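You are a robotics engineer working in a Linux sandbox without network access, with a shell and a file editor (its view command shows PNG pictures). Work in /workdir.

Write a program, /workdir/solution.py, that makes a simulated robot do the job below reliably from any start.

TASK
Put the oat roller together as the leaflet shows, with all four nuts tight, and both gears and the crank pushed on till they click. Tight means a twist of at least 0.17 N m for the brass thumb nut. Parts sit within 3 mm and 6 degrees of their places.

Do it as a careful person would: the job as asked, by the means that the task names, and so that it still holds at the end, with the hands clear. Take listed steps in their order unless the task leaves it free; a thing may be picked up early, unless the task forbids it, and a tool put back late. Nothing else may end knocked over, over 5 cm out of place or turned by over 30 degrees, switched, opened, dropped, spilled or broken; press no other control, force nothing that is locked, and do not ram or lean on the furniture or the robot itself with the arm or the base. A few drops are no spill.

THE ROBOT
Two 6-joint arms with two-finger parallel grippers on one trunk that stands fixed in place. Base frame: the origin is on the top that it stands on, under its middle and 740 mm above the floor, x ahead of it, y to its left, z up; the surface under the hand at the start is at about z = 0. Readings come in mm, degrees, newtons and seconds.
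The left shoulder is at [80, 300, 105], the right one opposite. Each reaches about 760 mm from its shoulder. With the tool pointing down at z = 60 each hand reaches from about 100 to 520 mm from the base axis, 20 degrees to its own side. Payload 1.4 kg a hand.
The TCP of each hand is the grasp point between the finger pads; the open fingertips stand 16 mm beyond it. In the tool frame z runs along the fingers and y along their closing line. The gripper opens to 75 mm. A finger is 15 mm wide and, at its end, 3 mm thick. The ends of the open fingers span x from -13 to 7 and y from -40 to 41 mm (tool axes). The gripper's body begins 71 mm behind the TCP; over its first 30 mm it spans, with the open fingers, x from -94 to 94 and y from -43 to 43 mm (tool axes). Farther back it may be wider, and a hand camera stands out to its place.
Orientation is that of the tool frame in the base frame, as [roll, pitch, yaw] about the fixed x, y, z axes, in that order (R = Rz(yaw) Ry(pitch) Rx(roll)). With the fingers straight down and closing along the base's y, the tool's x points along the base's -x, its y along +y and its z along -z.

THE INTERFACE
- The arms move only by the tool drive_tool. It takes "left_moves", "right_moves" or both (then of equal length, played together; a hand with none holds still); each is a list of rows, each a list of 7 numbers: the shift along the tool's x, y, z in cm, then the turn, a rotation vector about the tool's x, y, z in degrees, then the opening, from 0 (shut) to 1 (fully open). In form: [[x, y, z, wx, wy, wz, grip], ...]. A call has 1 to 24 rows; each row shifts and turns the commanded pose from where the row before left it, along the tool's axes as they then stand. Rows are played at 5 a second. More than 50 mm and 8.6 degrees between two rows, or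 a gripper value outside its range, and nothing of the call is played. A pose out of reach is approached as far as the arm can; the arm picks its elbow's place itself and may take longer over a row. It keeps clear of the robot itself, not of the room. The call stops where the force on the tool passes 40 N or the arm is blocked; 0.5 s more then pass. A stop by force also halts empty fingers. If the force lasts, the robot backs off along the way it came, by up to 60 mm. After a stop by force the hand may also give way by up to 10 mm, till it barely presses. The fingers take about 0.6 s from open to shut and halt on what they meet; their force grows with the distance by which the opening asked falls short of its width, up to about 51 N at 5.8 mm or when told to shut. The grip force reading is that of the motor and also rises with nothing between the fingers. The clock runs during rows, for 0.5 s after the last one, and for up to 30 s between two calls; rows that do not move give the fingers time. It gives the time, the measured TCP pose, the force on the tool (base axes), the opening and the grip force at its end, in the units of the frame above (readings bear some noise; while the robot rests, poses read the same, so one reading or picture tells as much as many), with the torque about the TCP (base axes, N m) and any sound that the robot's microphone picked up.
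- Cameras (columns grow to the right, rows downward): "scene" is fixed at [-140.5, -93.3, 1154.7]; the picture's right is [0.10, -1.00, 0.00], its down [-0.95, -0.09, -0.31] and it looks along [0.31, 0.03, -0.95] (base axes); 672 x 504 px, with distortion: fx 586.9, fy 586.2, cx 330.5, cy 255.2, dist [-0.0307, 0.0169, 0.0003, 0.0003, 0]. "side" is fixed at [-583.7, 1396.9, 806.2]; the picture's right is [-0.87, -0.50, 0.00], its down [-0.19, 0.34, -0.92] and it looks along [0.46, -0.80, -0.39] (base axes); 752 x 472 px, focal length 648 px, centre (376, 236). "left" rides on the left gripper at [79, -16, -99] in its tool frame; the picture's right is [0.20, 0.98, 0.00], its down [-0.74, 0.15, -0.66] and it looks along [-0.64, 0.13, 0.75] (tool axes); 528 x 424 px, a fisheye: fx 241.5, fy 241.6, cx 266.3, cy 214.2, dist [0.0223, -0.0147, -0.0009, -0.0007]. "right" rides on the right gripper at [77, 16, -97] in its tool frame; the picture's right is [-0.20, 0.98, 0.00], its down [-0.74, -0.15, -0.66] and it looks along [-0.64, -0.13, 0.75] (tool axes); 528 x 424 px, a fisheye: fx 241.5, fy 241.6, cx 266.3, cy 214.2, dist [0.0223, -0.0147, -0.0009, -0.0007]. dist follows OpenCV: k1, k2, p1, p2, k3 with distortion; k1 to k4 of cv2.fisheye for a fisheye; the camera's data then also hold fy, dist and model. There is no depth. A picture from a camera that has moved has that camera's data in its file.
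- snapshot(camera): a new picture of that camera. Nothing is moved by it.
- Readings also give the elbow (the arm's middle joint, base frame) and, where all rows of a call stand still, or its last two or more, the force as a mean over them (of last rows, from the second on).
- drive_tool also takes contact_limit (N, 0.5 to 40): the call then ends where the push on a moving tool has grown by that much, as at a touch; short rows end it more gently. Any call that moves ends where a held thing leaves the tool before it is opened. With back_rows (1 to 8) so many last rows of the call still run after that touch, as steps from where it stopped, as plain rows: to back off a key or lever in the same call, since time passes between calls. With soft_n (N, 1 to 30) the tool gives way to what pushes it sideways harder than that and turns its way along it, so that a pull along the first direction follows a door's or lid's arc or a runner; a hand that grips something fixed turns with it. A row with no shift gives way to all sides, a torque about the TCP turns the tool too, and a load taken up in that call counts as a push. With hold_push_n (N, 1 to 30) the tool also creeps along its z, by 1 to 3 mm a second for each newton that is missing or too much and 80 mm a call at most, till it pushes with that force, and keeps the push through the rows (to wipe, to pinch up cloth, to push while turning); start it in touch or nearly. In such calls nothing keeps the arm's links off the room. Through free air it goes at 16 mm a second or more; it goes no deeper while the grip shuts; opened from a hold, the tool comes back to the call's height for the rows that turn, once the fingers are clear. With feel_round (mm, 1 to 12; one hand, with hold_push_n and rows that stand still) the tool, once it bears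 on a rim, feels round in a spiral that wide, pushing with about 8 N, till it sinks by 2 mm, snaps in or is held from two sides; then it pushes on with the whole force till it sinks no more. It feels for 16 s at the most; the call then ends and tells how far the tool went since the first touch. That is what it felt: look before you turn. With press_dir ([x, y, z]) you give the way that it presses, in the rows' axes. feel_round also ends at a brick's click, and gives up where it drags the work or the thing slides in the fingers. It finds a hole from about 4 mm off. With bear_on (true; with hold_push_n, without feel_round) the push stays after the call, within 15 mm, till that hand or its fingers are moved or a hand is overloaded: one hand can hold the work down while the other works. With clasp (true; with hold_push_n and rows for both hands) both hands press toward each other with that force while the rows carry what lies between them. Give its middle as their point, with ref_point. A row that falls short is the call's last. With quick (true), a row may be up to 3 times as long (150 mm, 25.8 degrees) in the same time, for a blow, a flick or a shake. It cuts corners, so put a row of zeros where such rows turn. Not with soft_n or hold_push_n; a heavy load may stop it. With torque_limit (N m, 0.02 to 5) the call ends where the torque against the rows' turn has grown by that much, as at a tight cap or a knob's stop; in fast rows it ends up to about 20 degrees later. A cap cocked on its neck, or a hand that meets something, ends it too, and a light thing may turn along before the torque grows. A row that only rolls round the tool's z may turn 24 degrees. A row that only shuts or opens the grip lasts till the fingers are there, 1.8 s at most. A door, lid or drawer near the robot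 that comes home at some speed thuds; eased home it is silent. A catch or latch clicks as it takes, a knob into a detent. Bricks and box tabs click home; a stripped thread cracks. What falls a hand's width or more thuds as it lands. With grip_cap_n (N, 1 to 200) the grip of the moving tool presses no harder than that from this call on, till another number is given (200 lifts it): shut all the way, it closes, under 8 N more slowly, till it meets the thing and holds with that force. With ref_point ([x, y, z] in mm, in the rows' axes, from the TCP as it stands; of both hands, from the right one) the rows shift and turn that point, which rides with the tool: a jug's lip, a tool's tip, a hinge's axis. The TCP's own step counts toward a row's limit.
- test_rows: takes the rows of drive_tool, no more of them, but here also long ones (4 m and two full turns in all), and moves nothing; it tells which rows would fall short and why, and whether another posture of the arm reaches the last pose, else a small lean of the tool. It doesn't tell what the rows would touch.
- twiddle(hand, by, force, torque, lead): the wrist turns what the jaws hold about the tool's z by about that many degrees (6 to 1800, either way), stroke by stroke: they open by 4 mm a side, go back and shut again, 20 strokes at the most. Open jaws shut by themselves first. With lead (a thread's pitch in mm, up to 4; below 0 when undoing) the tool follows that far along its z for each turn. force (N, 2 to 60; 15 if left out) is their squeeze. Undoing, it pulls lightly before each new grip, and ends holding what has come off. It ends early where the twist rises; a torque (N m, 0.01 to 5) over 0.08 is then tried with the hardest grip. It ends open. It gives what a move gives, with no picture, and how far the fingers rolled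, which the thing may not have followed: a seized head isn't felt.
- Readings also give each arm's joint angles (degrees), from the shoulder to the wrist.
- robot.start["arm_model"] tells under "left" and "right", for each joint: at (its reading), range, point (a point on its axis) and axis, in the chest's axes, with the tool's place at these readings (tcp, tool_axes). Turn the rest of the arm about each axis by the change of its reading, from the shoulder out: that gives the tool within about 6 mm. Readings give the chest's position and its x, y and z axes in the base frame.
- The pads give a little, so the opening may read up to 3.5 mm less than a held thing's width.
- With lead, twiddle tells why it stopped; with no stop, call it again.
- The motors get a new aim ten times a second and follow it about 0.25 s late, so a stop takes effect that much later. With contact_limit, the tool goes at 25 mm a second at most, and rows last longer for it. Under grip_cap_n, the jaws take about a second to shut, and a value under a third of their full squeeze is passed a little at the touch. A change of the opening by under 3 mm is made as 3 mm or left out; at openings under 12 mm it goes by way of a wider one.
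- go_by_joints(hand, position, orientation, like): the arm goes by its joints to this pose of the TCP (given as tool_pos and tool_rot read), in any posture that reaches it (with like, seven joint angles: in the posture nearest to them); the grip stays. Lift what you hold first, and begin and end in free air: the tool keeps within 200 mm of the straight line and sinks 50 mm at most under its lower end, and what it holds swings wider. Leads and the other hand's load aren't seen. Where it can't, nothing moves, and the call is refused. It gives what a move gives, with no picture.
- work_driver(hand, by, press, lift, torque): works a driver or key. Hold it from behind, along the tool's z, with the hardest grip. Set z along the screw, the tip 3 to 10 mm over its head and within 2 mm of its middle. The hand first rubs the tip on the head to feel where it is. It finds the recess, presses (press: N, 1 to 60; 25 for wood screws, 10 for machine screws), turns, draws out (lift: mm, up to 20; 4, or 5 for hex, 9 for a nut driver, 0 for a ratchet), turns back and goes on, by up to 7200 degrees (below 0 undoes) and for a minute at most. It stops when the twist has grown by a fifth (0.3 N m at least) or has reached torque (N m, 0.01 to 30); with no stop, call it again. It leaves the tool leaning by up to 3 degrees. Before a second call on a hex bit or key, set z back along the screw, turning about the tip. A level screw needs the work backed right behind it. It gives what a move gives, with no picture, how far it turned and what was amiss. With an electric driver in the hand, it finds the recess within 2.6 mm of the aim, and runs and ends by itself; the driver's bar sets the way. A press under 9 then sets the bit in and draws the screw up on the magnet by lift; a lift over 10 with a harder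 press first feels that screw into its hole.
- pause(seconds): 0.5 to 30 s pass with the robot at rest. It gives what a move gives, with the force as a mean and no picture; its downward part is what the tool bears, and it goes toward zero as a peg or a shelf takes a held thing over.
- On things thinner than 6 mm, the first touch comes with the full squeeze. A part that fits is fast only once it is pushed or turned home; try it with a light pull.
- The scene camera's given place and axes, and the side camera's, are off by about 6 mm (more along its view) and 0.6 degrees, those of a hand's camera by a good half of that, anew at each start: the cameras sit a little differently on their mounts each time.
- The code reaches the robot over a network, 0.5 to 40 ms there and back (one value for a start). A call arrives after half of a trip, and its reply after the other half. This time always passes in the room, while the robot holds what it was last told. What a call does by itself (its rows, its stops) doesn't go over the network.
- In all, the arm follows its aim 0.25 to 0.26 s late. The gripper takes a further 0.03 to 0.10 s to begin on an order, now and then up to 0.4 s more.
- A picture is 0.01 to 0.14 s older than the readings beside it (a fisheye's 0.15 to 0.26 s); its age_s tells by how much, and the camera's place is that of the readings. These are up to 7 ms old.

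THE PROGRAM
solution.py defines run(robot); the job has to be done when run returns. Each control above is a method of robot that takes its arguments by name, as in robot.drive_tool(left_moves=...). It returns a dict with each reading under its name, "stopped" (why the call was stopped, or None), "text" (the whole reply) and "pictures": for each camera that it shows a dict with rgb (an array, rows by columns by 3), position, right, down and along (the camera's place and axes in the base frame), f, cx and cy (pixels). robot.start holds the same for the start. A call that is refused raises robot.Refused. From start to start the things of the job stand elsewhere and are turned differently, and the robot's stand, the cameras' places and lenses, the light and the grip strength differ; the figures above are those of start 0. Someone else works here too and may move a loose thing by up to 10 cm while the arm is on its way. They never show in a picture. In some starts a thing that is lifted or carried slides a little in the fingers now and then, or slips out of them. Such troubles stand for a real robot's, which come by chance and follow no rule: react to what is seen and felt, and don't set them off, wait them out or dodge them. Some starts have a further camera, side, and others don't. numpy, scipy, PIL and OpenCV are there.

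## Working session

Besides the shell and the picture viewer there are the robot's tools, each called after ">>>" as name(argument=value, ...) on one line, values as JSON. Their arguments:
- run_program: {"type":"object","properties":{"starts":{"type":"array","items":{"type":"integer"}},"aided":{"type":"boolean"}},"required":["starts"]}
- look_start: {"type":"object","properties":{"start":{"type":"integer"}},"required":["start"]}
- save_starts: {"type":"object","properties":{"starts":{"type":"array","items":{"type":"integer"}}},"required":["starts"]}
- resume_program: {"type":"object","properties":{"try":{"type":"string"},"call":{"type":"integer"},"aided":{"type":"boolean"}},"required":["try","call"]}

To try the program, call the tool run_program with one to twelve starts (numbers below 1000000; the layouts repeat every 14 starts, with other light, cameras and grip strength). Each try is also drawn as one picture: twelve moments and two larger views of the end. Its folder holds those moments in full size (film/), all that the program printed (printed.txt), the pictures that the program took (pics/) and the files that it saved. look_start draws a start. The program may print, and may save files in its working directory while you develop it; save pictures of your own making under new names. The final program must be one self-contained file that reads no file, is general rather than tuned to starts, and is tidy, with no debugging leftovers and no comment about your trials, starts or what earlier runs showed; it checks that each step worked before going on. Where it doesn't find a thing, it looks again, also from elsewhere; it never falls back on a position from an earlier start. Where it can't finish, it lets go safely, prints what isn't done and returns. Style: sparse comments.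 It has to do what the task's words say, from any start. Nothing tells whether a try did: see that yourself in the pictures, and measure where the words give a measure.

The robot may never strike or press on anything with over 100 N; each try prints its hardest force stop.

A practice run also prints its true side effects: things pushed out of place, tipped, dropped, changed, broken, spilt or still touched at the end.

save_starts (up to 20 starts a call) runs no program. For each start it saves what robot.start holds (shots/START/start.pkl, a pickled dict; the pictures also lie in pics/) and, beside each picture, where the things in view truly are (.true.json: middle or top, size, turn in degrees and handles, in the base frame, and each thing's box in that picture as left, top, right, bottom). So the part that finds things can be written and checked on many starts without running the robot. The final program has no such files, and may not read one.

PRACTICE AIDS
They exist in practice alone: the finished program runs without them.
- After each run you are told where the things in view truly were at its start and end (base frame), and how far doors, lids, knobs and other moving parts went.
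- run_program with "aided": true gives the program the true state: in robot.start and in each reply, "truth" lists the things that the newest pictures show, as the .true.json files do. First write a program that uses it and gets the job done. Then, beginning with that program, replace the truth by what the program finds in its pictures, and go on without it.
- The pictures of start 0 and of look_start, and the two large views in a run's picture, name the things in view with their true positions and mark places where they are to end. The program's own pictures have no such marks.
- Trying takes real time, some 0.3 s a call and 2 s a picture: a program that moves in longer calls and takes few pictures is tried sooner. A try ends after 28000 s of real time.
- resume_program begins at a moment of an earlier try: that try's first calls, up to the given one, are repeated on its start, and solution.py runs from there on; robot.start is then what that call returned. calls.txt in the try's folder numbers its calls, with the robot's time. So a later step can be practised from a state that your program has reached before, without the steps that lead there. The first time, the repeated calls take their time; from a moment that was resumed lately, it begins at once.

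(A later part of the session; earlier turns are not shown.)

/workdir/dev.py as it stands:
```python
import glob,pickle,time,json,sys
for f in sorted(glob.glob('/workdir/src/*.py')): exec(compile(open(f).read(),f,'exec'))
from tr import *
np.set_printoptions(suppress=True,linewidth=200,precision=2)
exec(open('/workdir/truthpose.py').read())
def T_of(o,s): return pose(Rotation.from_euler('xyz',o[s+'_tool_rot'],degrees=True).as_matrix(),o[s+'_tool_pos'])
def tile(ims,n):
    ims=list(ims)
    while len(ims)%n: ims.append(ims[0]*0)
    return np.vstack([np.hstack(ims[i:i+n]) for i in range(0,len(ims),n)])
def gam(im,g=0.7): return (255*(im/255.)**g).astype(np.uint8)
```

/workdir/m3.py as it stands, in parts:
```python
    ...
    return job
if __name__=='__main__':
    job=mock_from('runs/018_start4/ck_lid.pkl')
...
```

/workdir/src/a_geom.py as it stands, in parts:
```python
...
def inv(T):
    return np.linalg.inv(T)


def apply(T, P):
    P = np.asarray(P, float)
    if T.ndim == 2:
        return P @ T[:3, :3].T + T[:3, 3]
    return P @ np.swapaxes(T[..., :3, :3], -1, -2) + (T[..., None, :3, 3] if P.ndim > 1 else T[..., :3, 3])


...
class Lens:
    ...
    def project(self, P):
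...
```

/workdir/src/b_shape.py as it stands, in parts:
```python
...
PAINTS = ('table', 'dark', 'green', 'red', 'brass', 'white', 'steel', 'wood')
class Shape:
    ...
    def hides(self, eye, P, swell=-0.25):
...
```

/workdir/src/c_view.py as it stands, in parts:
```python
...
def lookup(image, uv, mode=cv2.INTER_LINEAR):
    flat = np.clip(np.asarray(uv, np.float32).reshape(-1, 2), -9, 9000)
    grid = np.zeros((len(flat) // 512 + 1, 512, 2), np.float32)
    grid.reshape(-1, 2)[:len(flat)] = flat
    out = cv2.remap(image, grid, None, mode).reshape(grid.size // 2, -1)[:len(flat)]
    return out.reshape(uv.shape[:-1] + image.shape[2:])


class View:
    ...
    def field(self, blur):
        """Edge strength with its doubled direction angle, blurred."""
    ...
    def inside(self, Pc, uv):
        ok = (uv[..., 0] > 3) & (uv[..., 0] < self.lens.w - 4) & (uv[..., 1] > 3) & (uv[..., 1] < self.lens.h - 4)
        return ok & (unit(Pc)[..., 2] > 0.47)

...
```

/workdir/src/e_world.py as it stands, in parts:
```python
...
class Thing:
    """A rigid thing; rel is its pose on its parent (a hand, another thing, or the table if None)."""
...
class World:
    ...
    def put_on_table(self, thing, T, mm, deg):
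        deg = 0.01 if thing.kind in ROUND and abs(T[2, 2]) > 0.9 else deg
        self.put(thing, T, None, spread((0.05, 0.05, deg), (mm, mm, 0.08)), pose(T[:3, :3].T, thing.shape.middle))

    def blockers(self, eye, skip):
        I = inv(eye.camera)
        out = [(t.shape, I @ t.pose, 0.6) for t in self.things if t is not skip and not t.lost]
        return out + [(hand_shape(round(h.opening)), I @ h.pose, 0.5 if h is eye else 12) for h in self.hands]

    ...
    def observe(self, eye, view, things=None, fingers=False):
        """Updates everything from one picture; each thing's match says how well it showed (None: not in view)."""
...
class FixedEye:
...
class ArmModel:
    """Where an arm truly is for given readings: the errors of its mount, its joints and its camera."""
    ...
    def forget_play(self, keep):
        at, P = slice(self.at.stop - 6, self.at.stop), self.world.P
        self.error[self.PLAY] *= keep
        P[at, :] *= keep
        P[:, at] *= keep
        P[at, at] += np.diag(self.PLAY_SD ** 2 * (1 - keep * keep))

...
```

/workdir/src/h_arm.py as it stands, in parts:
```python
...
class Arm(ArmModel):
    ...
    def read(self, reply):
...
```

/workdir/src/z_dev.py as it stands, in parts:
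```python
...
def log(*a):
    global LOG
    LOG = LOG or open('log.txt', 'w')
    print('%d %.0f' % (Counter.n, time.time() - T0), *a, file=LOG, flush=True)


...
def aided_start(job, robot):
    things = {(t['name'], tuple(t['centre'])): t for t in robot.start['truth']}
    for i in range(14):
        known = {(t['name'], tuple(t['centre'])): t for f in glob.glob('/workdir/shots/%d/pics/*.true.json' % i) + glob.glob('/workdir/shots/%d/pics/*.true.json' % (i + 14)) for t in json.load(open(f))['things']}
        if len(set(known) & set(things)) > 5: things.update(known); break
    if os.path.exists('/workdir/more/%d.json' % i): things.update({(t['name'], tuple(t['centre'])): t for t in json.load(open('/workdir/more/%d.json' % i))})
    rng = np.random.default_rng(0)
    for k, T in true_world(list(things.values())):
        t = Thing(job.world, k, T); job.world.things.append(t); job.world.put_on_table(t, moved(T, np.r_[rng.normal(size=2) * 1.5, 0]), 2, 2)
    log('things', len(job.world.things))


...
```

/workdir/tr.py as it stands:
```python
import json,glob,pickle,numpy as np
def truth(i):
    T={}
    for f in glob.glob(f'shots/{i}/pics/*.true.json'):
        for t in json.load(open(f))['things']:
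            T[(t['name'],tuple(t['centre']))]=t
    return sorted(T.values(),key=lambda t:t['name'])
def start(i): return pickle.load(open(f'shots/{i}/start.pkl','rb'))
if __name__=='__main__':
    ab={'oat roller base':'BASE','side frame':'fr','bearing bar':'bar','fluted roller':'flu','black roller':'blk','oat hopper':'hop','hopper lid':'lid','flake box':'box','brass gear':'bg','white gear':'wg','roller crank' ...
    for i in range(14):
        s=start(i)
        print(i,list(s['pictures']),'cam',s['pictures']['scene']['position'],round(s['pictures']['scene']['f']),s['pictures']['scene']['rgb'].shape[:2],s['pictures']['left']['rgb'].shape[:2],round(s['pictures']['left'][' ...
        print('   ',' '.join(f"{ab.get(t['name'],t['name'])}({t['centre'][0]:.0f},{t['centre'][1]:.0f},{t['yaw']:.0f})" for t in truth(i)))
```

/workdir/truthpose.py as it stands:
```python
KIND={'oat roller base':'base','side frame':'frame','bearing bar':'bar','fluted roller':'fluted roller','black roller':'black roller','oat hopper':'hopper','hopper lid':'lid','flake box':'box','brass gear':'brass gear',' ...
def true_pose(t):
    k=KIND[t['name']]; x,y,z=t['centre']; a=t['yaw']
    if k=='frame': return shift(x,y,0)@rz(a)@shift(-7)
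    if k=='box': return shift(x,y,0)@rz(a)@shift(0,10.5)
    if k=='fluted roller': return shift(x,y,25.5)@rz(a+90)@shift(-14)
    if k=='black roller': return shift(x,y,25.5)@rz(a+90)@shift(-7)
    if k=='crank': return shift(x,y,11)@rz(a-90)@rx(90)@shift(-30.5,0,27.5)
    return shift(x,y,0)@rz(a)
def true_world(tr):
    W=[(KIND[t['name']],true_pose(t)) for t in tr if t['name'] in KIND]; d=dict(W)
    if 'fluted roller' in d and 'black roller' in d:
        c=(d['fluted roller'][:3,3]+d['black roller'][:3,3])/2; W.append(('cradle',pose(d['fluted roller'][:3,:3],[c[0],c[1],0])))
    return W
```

View /tmp/v35.jpg

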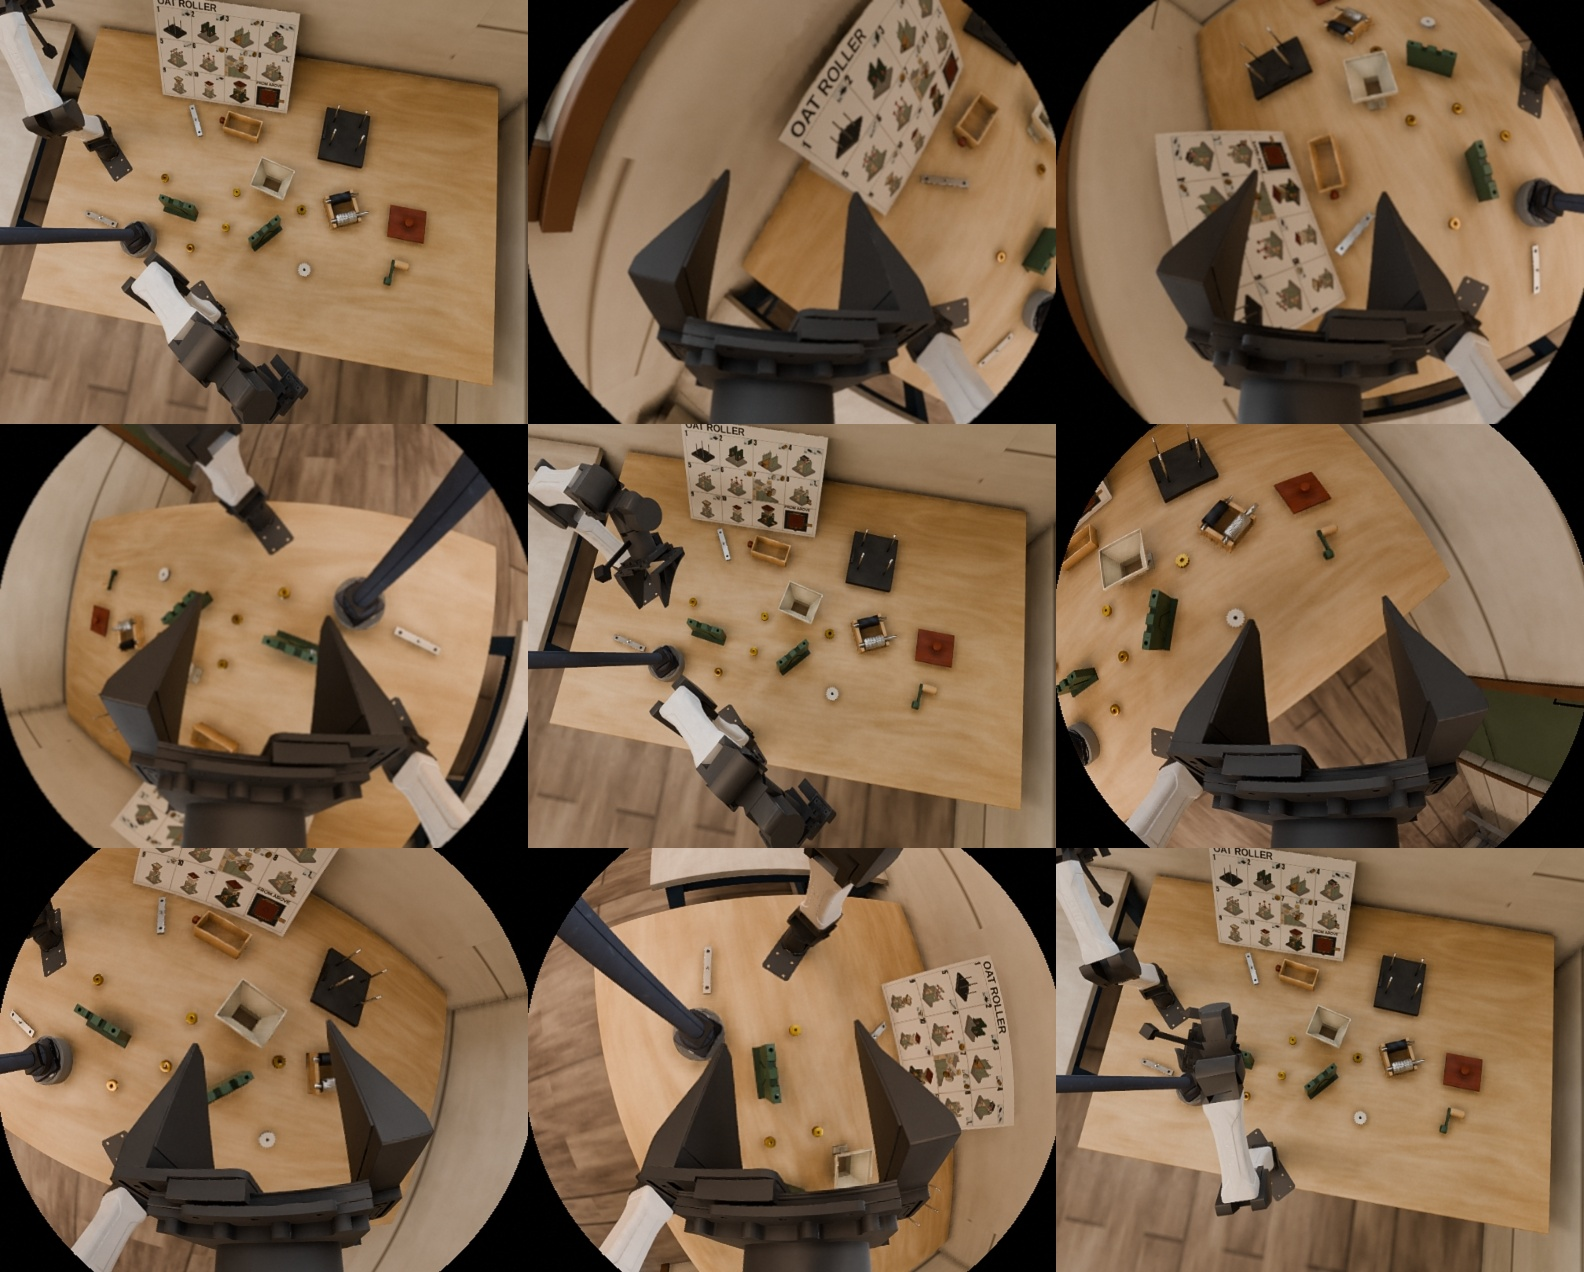

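View /tmp/v29.jpg

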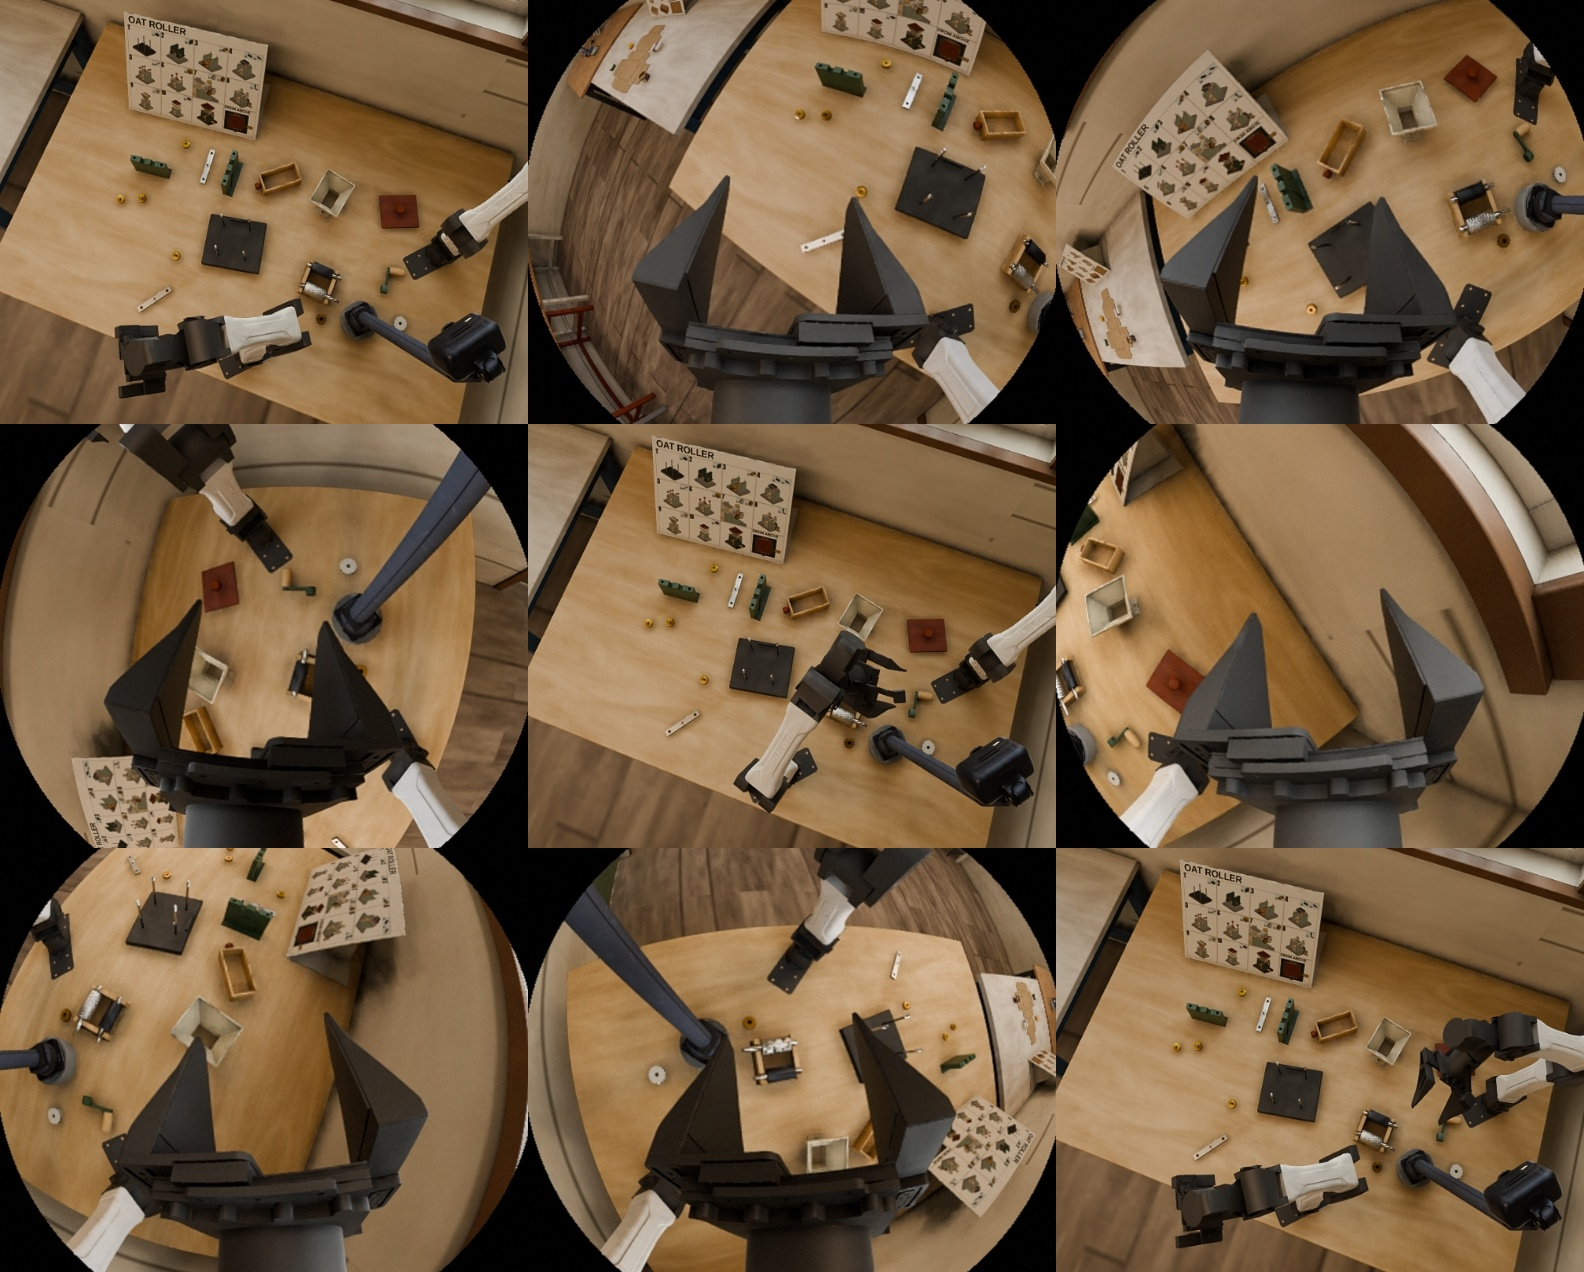

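```bash
cd /workdir && cat > sv.py <<'E'
# offline survey data: calibrated views with truth
exec(open('dev.py').read())
def layout_truth(n):
    T={(t['name'],tuple(t['centre'])):t for t in truth(n%14)+truth(n%14+14)}
    f='more/%d.json'%(n%14)
    if os.path.exists(f): T.update({(t['name'],tuple(t['centre'])):t for t in json.load(open(f))})
    return true_world(list(T.values()))
def calibrated(n):
    S=pickle.load(open('runs/021_start%d/shots.pkl'%n,'rb')); W=World(); arms=[ArmModel(W,s) for s in('left','right')]; eye=FixedEye(W,S[0]['pic'])
    for k,T in layout_truth(n):
        t=Thing(W,k,T); W.things.append(t); W.put_on_table(t,T,0.7,0.7)
    out=[]
    for s in [S[1]]+S[1:]:
        for a,q,o in zip(arms,s['q'],s['opening']): a.q,a.opening,a.sight=q,o,800
        e=eye if s['cam']=='scene' else arms[s['cam']=='right']; v=View(s['pic'])
        for _ in range(1 if e is eye or e.settled else 2):
            tr=W.observe(e,v)
            if e is not eye: e.looks+=any(t.quality>0.38 for t in tr); e.forget_play(0)
        I=inv(e.camera); samples=[]
        for t in W.things:
            if (t.match or 0)>0.3:
                P,paint=t.shape.skin; Z=I@t.pose; ok=~t.shape.hides(inv(Z)[:3,3],P,-0.4); Pc=apply(Z,P); uv=v.lens.project(Pc); ok&=v.inside(Pc,uv)
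                for shape,B,sw in W.blockers(e,t):
                    J=inv(B); ok[ok]=~shape.hides(J[:3,3],apply(J,Pc[ok]),sw+1)
                samples.append((t.kind,uv[ok],paint[ok]))
        out.append(dict(cam=s['cam'],pic=s['pic'],C=e.camera,samples=samples,q={t.kind:round(t.match,2) for t in W.things if t.match is not None}))
    return out[1:]
if __name__=='__main__':
    A={}
    for n in [28,29,30,33,34,35,36,37,38,39,40,41]:
        A[n]=calibrated(n); print(n,[(o['cam'][0],len(o['q']),round(np.mean(list(o['q'].values()) or [0]),2)) for o in A[n]],flush=True)
    pickle.dump(A,open('/tmp/cal.pkl','wb')); print(A[41][0]['q'],A[41][6]['q'])
E
time python3 sv.py
```

```text
28 [('s', 13, np.float64(0.82)), ('l', 4, np.float64(0.62)), ('l', 11, np.float64(0.81)), ('l', 12, np.float64(0.8)), ('s', 12, np.float64(0.74)), ('r', 9, np.float64(0.82)), ('r', 9, np.float64(0.85)), ('r', 7, np.float64(0.79)), ('s', 13, np.float64(0.75)), ('r', 9, np.float64(0.8))]
29 [('s', 13, np.float64(0.86)), ('l', 10, np.float64(0.83)), ('l', 12, np.float64(0.79)), ('l', 8, np.float64(0.8)), ('s', 12, np.float64(0.88)), ('r', 8, np.float64(0.75)), ('r', 12, np.float64(0.78)), ('r', 10, np.float64(0.81)), ('s', 12, np.float64(0.87)), ('r', 13, np.float64(0.82))]
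30 [('s', 12, np.float64(0.7)), ('l', 3, np.float64(0.87)), ('l', 5, np.float64(0.79)), ('l', 9, np.float64(0.74)), ('s', 12, np.float64(0.71)), ('r', 10, np.float64(0.77)), ('r', 5, np.float64(0.76)), ('r', 7, np.float64(0.68)), ('s', 13, np.float64(0.8)), ('r', 5, np.float64(0.84))]
33 [('s', 13, np.float64(0.82)), ('l', 6, np.float64(0.85)), ('l', 12, np.float64(0.83)), ('l', 10, np.float64(0.84)), ('s', 12, np.float64(0.81)), ('r', 10, np.float64(0.86)), ('r', 11, np.float64(0.81)), ('r', 5, np.float64(0.8)), ('s', 11, np.float64(0.82)), ('r', 9, np.float64(0.87))]
34 [('s', 13, np.float64(0.82)), ('l', 4, np.float64(0.82)), ('l', 7, np.float64(0.75)), ('l', 5, np.float64(0.74)), ('s', 13, np.float64(0.82)), ('r', 13, np.float64(0.81)), ('r', 9, np.float64(0.83)), ('r', 4, np.float64(0.79)), ('s', 13, np.float64(0.8)), ('r', 8, np.float64(0.85))]
35 [('s', 13, np.float64(0.88)), ('l', 6, np.float64(0.73)), ('l', 11, np.float64(0.74)), ('l', 8, np.float64(0.73)), ('s', 13, np.float64(0.88)), ('r', 12, np.float64(0.87)), ('r', 11, np.float64(0.79)), ('r', 4, np.float64(0.86)), ('s', 13, np.float64(0.87)), ('r', 11, np.float64(0.8))]
36 [('s', 13, np.float64(0.78)), ('l', 3, np.float64(0.89)), ('l', 7, np.float64(0.78)), ('l', 6, np.float64(0.74)), ('s', 13, np.float64(0.78)), ('r', 13, np.float64(0.71)), ('r', 5, np.float64(0.78)), ('r', 5, np.float64(0.83)), ('s', 12, np.float64(0.8)), ('r', 7, np.float64(0.74))]
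37 [('s', 13, np.float64(0.85)), ('l', 6, np.float64(0.62)), ('l', 12, np.float64(0.66)), ('l', 10, np.float64(0.71)), ('s', 13, np.float64(0.84)), ('r', 12, np.float64(0.81)), ('r', 12, np.float64(0.8)), ('r', 5, np.float64(0.84)), ('s', 13, np.float64(0.86)), ('r', 11, np.float64(0.83))]
38 [('s', 13, np.float64(0.87)), ('l', 5, np.float64(0.83)), ('l', 9, np.float64(0.81)), ('l', 5, np.float64(0.84)), ('s', 13, np.float64(0.87)), ('r', 13, np.float64(0.8)), ('r', 11, np.float64(0.75)), ('r', 4, np.float64(0.82)), ('s', 13, np.float64(0.86)), ('r', 8, np.float64(0.79))]
39 [('s', 13, np.float64(0.83)), ('l', 2, np.float64(0.83)), ('l', 7, np.float64(0.79)), ('l', 5, np.float64(0.82)), ('s', 13, np.float64(0.83)), ('r', 13, np.float64(0.8)), ('r', 7, np.float64(0.8)), ('r', 3, np.float64(0.81)), ('s', 13, np.float64(0.83)), ('r', 6, np.float64(0.72))]
40 [('s', 13, np.float64(0.86)), ('l', 5, np.float64(0.84)), ('l', 10, np.float64(0.76)), ('l', 6, np.float64(0.74)), ('s', 13, np.float64(0.85)), ('r', 13, np.float64(0.83)), ('r', 10, np.float64(0.79)), ('r', 4, np.float64(0.88)), ('s', 13, np.float64(0.86)), ('r', 8, np.float64(0.8))]
41 [('s', 13, np.float64(0.83)), ('l', 5, np.float64(0.78)), ('l', 11, np.float64(0.74)), ('l', 8, np.float64(0.7)), ('s', 13, np.float64(0.83)), ('r', 13, np.float64(0.8)), ('r', 12, np.float64(0.75)), ('r', 4, np.float64(0.71)), ('s', 13, np.float64(0.83)), ('r', 11, np.float64(0.74))]
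{'bar': 0.93, 'black roller': 0.66, 'brass gear': 0.98, 'nut': 0.84, 'box': 0.81, 'fluted roller': 0.76, 'lid': 0.93, 'hopper': 0.8, 'base': 0.91, 'crank': 0.71, 'frame': 0.89, 'white gear': 0.86, 'cradle': 0.76} {'bar': 0.84, 'black roller': 0.71, 'brass gear': 0.78, 'nut': 0.57, 'box': 0.81, 'fluted roller': 0.6, 'lid': 0.91, 'hopper': 0.56, 'base': 0.74, 'frame': 0.86, 'white gear': 0.95, 'cradle': 0.71}
real	1m6.289s
user	2m10.273s
sys	0m0.779s
```

```bash
cd /workdir && cat > col.py <<'E'
exec(open('dev.py').read())
A=pickle.load(open('/tmp/cal.pkl','rb')); rng=np.random.default_rng(0)
D={}
def feats(rgb,tab):
    l=np.log(rgb+6)-np.log(tab+6); return np.stack([l[...,:2].mean(-1),l[...,0]-l[...,1],l[...,1]-l[...,2]],-1)
for n,views in A.items():
    for o in views:
        v=View(o['pic']); 
        if len(o['samples'])<5: continue
        mask=np.zeros(v.rgb.shape[:2],np.uint8)
        for k,uv,p in o['samples']:
            for x,y in uv.round().astype(int): mask[y,x]=1
        ring=(cv2.dilate(mask,np.ones((25,25),np.uint8))>0)&~(cv2.dilate(mask,np.ones((5,5),np.uint8))>0)
        tab=np.median(v.rgb[ring],0); D.setdefault('tab',[]).append(tab)
        D.setdefault('table',[]).append(feats(v.soft[ring][::20],tab))
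        for k,uv,p in o['samples']:
            for i in np.unique(p):
                u=uv[p==i]; u=u[rng.integers(len(u),size=min(len(u),100))]; D.setdefault(PAINTS[i]+'/'+k,[]).append(feats(lookup(v.soft,u),tab))
tab=np.array(D.pop('tab')); l=np.log(tab); print(np.percentile(np.c_[tab[:,1],l[:,0]-l[:,1],l[:,1]-l[:,2]],[0,10,50,90,100],axis=0).T)
for k in sorted(D):
    X=np.vstack(D[k]); print('%-22s'%k,len(X),*[np.percentile(X[:,j],[10,25,50,75,90]).round(2) for j in range(3)])
pickle.dump(D,open('/tmp/cols.pkl','wb'))
E
python3 col.py
```

```text
[[105.   119.6  144.   169.4  190.  ]
 [  0.08   0.12   0.22   0.26   0.29]
 [  0.14   0.17   0.3    0.41   0.48]]
brass/brass gear       6713 [-0.81 -0.58 -0.36 -0.22 -0.12] [0.05 0.08 0.13 0.2  0.26] [0.16 0.27 0.47 1.   1.35]
brass/nut              26599 [-0.47 -0.33 -0.19 -0.04  0.08] [0.02 0.06 0.1  0.15 0.2 ] [0.13 0.23 0.37 0.65 1.15]
dark/base              9901 [-1.38 -1.2  -1.02 -0.84 -0.48] [-0.15 -0.12 -0.09 -0.    0.05] [-0.25 -0.2  -0.15 -0.01  0.1 ]
dark/black roller      7773 [-1.83 -1.51 -1.18 -0.85 -0.57] [-0.18 -0.09  0.01  0.09  0.16] [-0.3  -0.2  -0.02  0.13  0.27]
green/crank            4935 [-1.15 -0.95 -0.75 -0.57 -0.39] [-0.34 -0.22 -0.12 -0.04 -0.  ] [-0.01  0.07  0.13  0.21  0.29]
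green/frame            19586 [-1.28 -1.07 -0.79 -0.52 -0.34] [-0.35 -0.28 -0.16 -0.06 -0.01] [-0.01  0.06  0.14  0.23  0.33]
red/box                7366 [-1.09 -0.88 -0.65 -0.44 -0.28] [0.11 0.18 0.31 0.49 0.63] [0.07 0.13 0.26 0.46 0.71]
red/lid                6888 [-1.04 -0.9  -0.78 -0.65 -0.49] [0.24 0.46 0.58 0.66 0.74] [0.11 0.18 0.3  0.52 0.78]
steel/bar              18573 [-0.32 -0.21 -0.09  0.04  0.16] [-0.15 -0.11 -0.06 -0.01  0.03] [-0.25 -0.18 -0.1  -0.02  0.05]
steel/base             9065 [-1.53 -1.32 -0.97 -0.53 -0.21] [-0.12 -0.09 -0.05 -0.01  0.02] [-0.2  -0.15 -0.09 -0.02  0.05]
steel/black roller     5382 [-0.7  -0.46 -0.27 -0.13 -0.  ] [-0.1  -0.05 -0.01  0.03  0.07] [-0.18 -0.1  -0.01  0.06  0.14]
steel/fluted roller    7095 [-0.65 -0.47 -0.28 -0.1   0.08] [-0.15 -0.11 -0.04  0.03  0.08] [-0.25 -0.18 -0.07  0.05  0.16]
table                  116565 [-0.24 -0.07 -0.    0.05  0.09] [-0.04 -0.02 -0.    0.02  0.05] [-0.08 -0.04 -0.01  0.04  0.1 ]
white/hopper           9207 [-0.4  -0.23 -0.08  0.02  0.09] [-0.12 -0.09 -0.06 -0.02  0.03] [-0.16 -0.11 -0.06  0.02  0.1 ]
white/white gear       6725 [-0.28 -0.11  0.05  0.14  0.18] [-0.16 -0.14 -0.1  -0.06 -0.02] [-0.27 -0.22 -0.16 -0.1  -0.03]
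wood/box               10624 [-0.57 -0.42 -0.27 -0.14 -0.05] [0.04 0.08 0.13 0.18 0.24] [0.06 0.13 0.25 0.42 0.64]
wood/cradle            8088 [-0.93 -0.62 -0.28 -0.14 -0.02] [0.   0.03 0.09 0.15 0.2 ] [-0.    0.05  0.16  0.33  0.47]
wood/crank             4716 [-0.45 -0.23 -0.05  0.03  0.08] [-0.02 -0.    0.02  0.08  0.14] [-0.01  0.01  0.05  0.17  0.33]
```

```bash
cd /workdir && cat > col.py <<'E'
exec(open('dev.py').read())
A=pickle.load(open('/tmp/cal.pkl','rb')); rng=np.random.default_rng(0)
D={}
def feats(v,tab):
    M=np.array([[.5,1,0],[.5,-1,1],[0,0,-1]],np.float32)
    f=np.log(v.soft+6)@M; t=np.log(tab+6)@M
    w=np.exp(-0.5*(((f-t)/[0.25,0.05,0.1])**2).sum(2,keepdims=True)).astype(np.float32)
    local=(cv2.GaussianBlur(w*f,(0,0),20)+0.03*t)/(cv2.GaussianBlur(w,(0,0),20)[...,None]+0.03)
    busy=np.linalg.norm(v.field(0),axis=2)
    return np.dstack([f-local,cv2.GaussianBlur(busy,(0,0),3),np.full(busy.shape,t[1]+t[2])])
for n,views in A.items():
    for o in views:
        v=View(o['pic']); 
        if len(o['samples'])<5: continue
        mask=np.zeros(v.rgb.shape[:2],np.uint8)
        for k,uv,p in o['samples']:
            for x,y in uv.round().astype(int): mask[y,x]=1
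        ring=(cv2.dilate(mask,np.ones((25,25),np.uint8))>0)&~(cv2.dilate(mask,np.ones((7,7),np.uint8))>0)
        tab=np.median(v.rgb[ring],0); F=feats(v,tab).astype(np.float32)
        D.setdefault('table',[]).append(F[ring][::20])
        for k,uv,p in o['samples']:
            for i in np.unique(p):
                if (PAINTS[i],k) in(('steel','base'),('wood','crank')): continue
                u=uv[p==i]; u=u[rng.integers(len(u),size=min(len(u),100))].round().astype(int); D.setdefault(PAINTS[i],[]).append(F[u[:,1],u[:,0]])
D={k:np.vstack(v) for k,v in D.items()}
for power in (0,0.5,1):
    N={k:np.c_[X[:,0],X[:,1:3]/(X[:,4:]/0.5)**power,X[:,3]] for k,X in D.items()}
    mu=np.array([np.median(N[k],0) for k in PAINTS]); sd=np.array([np.subtract(*np.percentile(N[k],[84,16],axis=0))/2 for k in PAINTS])
    print('power',power)
    for k in PAINTS:
        L=-3*np.log1p(((N[k][:,None]-mu)/sd)**2/5).sum(2)-np.log(sd).sum(1); a=np.exp(0.5*(L-L.max(1,keepdims=True)))
        print('%-6s'%k,a.mean(0).round(2),mu[PAINTS.index(k)].round(2),sd[PAINTS.index(k)].round(3).tolist())
E
python3 col.py
cat > /tmp/s.py <<'E'
exec(open('dev.py').read())
A=pickle.load(open('/tmp/cal.pkl','rb')); ims=[]
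for n in (28,30,35,36,37,39):
    L=[]
    for o in A[n]:
        for k,uv,p in o['samples']:
            if k=='base' and len(uv)>1500: L.append((o,uv))
    for o,uv in L[:2]+L[-4:]:
        c=uv.mean(0); ims.append(cv2.resize(gam(cv2.getRectSubPix(o['pic']['rgb'][...,::-1].copy(),(120,120),tuple(c.astype(float))),0.6),(240,240),interpolation=cv2.INTER_CUBIC))
cv2.imwrite('/tmp/v.jpg',tile(ims[:24],6))
E
python3 /tmp/s.py
```

```text
power 0
table  [0.86 0.1  0.08 0.03 0.07 0.12 0.14 0.13] [-0.    0.    0.    0.14] [0.069, 0.024, 0.045, 0.113]
dark   [0.02 0.82 0.45 0.22 0.17 0.13 0.27 0.28] [-1.06 -0.04 -0.1   0.36] [0.389, 0.111, 0.183, 0.174]
green  [0.02 0.39 0.87 0.19 0.15 0.18 0.34 0.24] [-0.79 -0.15  0.14  0.38] [0.375, 0.144, 0.129, 0.102]
red    [0.01 0.07 0.15 0.81 0.26 0.04 0.11 0.36] [-0.73  0.48  0.28  0.4 ] [0.281, 0.241, 0.272, 0.133]
brass  [0.07 0.06 0.12 0.2  0.84 0.13 0.22 0.68] [-0.25  0.12  0.42  0.44] [0.235, 0.076, 0.446, 0.058]
white  [0.2  0.14 0.15 0.05 0.15 0.83 0.63 0.2 ] [-0.01 -0.07 -0.1   0.39] [0.196, 0.063, 0.11, 0.069]
steel  [0.17 0.19 0.21 0.08 0.25 0.69 0.73 0.33] [-0.17 -0.04 -0.06  0.41] [0.232, 0.078, 0.129, 0.067]
wood   [0.18 0.12 0.21 0.28 0.65 0.18 0.33 0.78] [-0.28  0.12  0.23  0.42] [0.268, 0.083, 0.215, 0.081]
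power 0.5
table  [0.86 0.09 0.08 0.04 0.07 0.12 0.14 0.13] [-0.    0.    0.    0.14] [0.069, 0.025, 0.047, 0.113]
dark   [0.02 0.82 0.45 0.22 0.17 0.13 0.26 0.28] [-1.06 -0.05 -0.11  0.36] [0.389, 0.118, 0.19, 0.174]
green  [0.02 0.39 0.87 0.21 0.15 0.17 0.33 0.24] [-0.79 -0.16  0.16  0.38] [0.375, 0.154, 0.138, 0.102]
red    [0.01 0.07 0.15 0.81 0.26 0.04 0.11 0.36] [-0.73  0.49  0.3   0.4 ] [0.281, 0.265, 0.277, 0.133]
brass  [0.07 0.05 0.12 0.21 0.84 0.12 0.21 0.68] [-0.25  0.12  0.44  0.44] [0.235, 0.082, 0.447, 0.058]
white  [0.2  0.14 0.14 0.05 0.14 0.83 0.62 0.2 ] [-0.01 -0.08 -0.11  0.39] [0.196, 0.066, 0.113, 0.069]
steel  [0.16 0.19 0.2  0.09 0.25 0.69 0.72 0.33] [-0.17 -0.04 -0.07  0.41] [0.232, 0.083, 0.135, 0.067]
wood   [0.18 0.12 0.22 0.29 0.64 0.17 0.33 0.78] [-0.28  0.12  0.24  0.42] [0.268, 0.087, 0.221, 0.081]
power 1
table  [0.86 0.09 0.08 0.04 0.07 0.12 0.14 0.13] [-0.    0.    0.    0.14] [0.069, 0.026, 0.049, 0.113]
dark   [0.02 0.82 0.46 0.24 0.17 0.13 0.26 0.28] [-1.06 -0.05 -0.11  0.36] [0.389, 0.126, 0.206, 0.174]
green  [0.02 0.4  0.87 0.25 0.16 0.17 0.33 0.25] [-0.79 -0.17  0.16  0.38] [0.375, 0.165, 0.15, 0.102]
red    [0.01 0.08 0.17 0.82 0.27 0.04 0.11 0.37] [-0.73  0.49  0.32  0.4 ] [0.281, 0.306, 0.289, 0.133]
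brass  [0.07 0.06 0.13 0.23 0.84 0.12 0.22 0.68] [-0.25  0.13  0.47  0.44] [0.235, 0.092, 0.462, 0.058]
white  [0.2  0.13 0.14 0.05 0.15 0.82 0.61 0.21] [-0.01 -0.08 -0.11  0.39] [0.196, 0.069, 0.118, 0.069]
steel  [0.16 0.19 0.21 0.1  0.26 0.69 0.72 0.34] [-0.17 -0.04 -0.07  0.41] [0.232, 0.088, 0.142, 0.067]
wood   [0.17 0.13 0.22 0.31 0.64 0.17 0.33 0.77] [-0.28  0.12  0.25  0.42] [0.268, 0.094, 0.237, 0.081]
```

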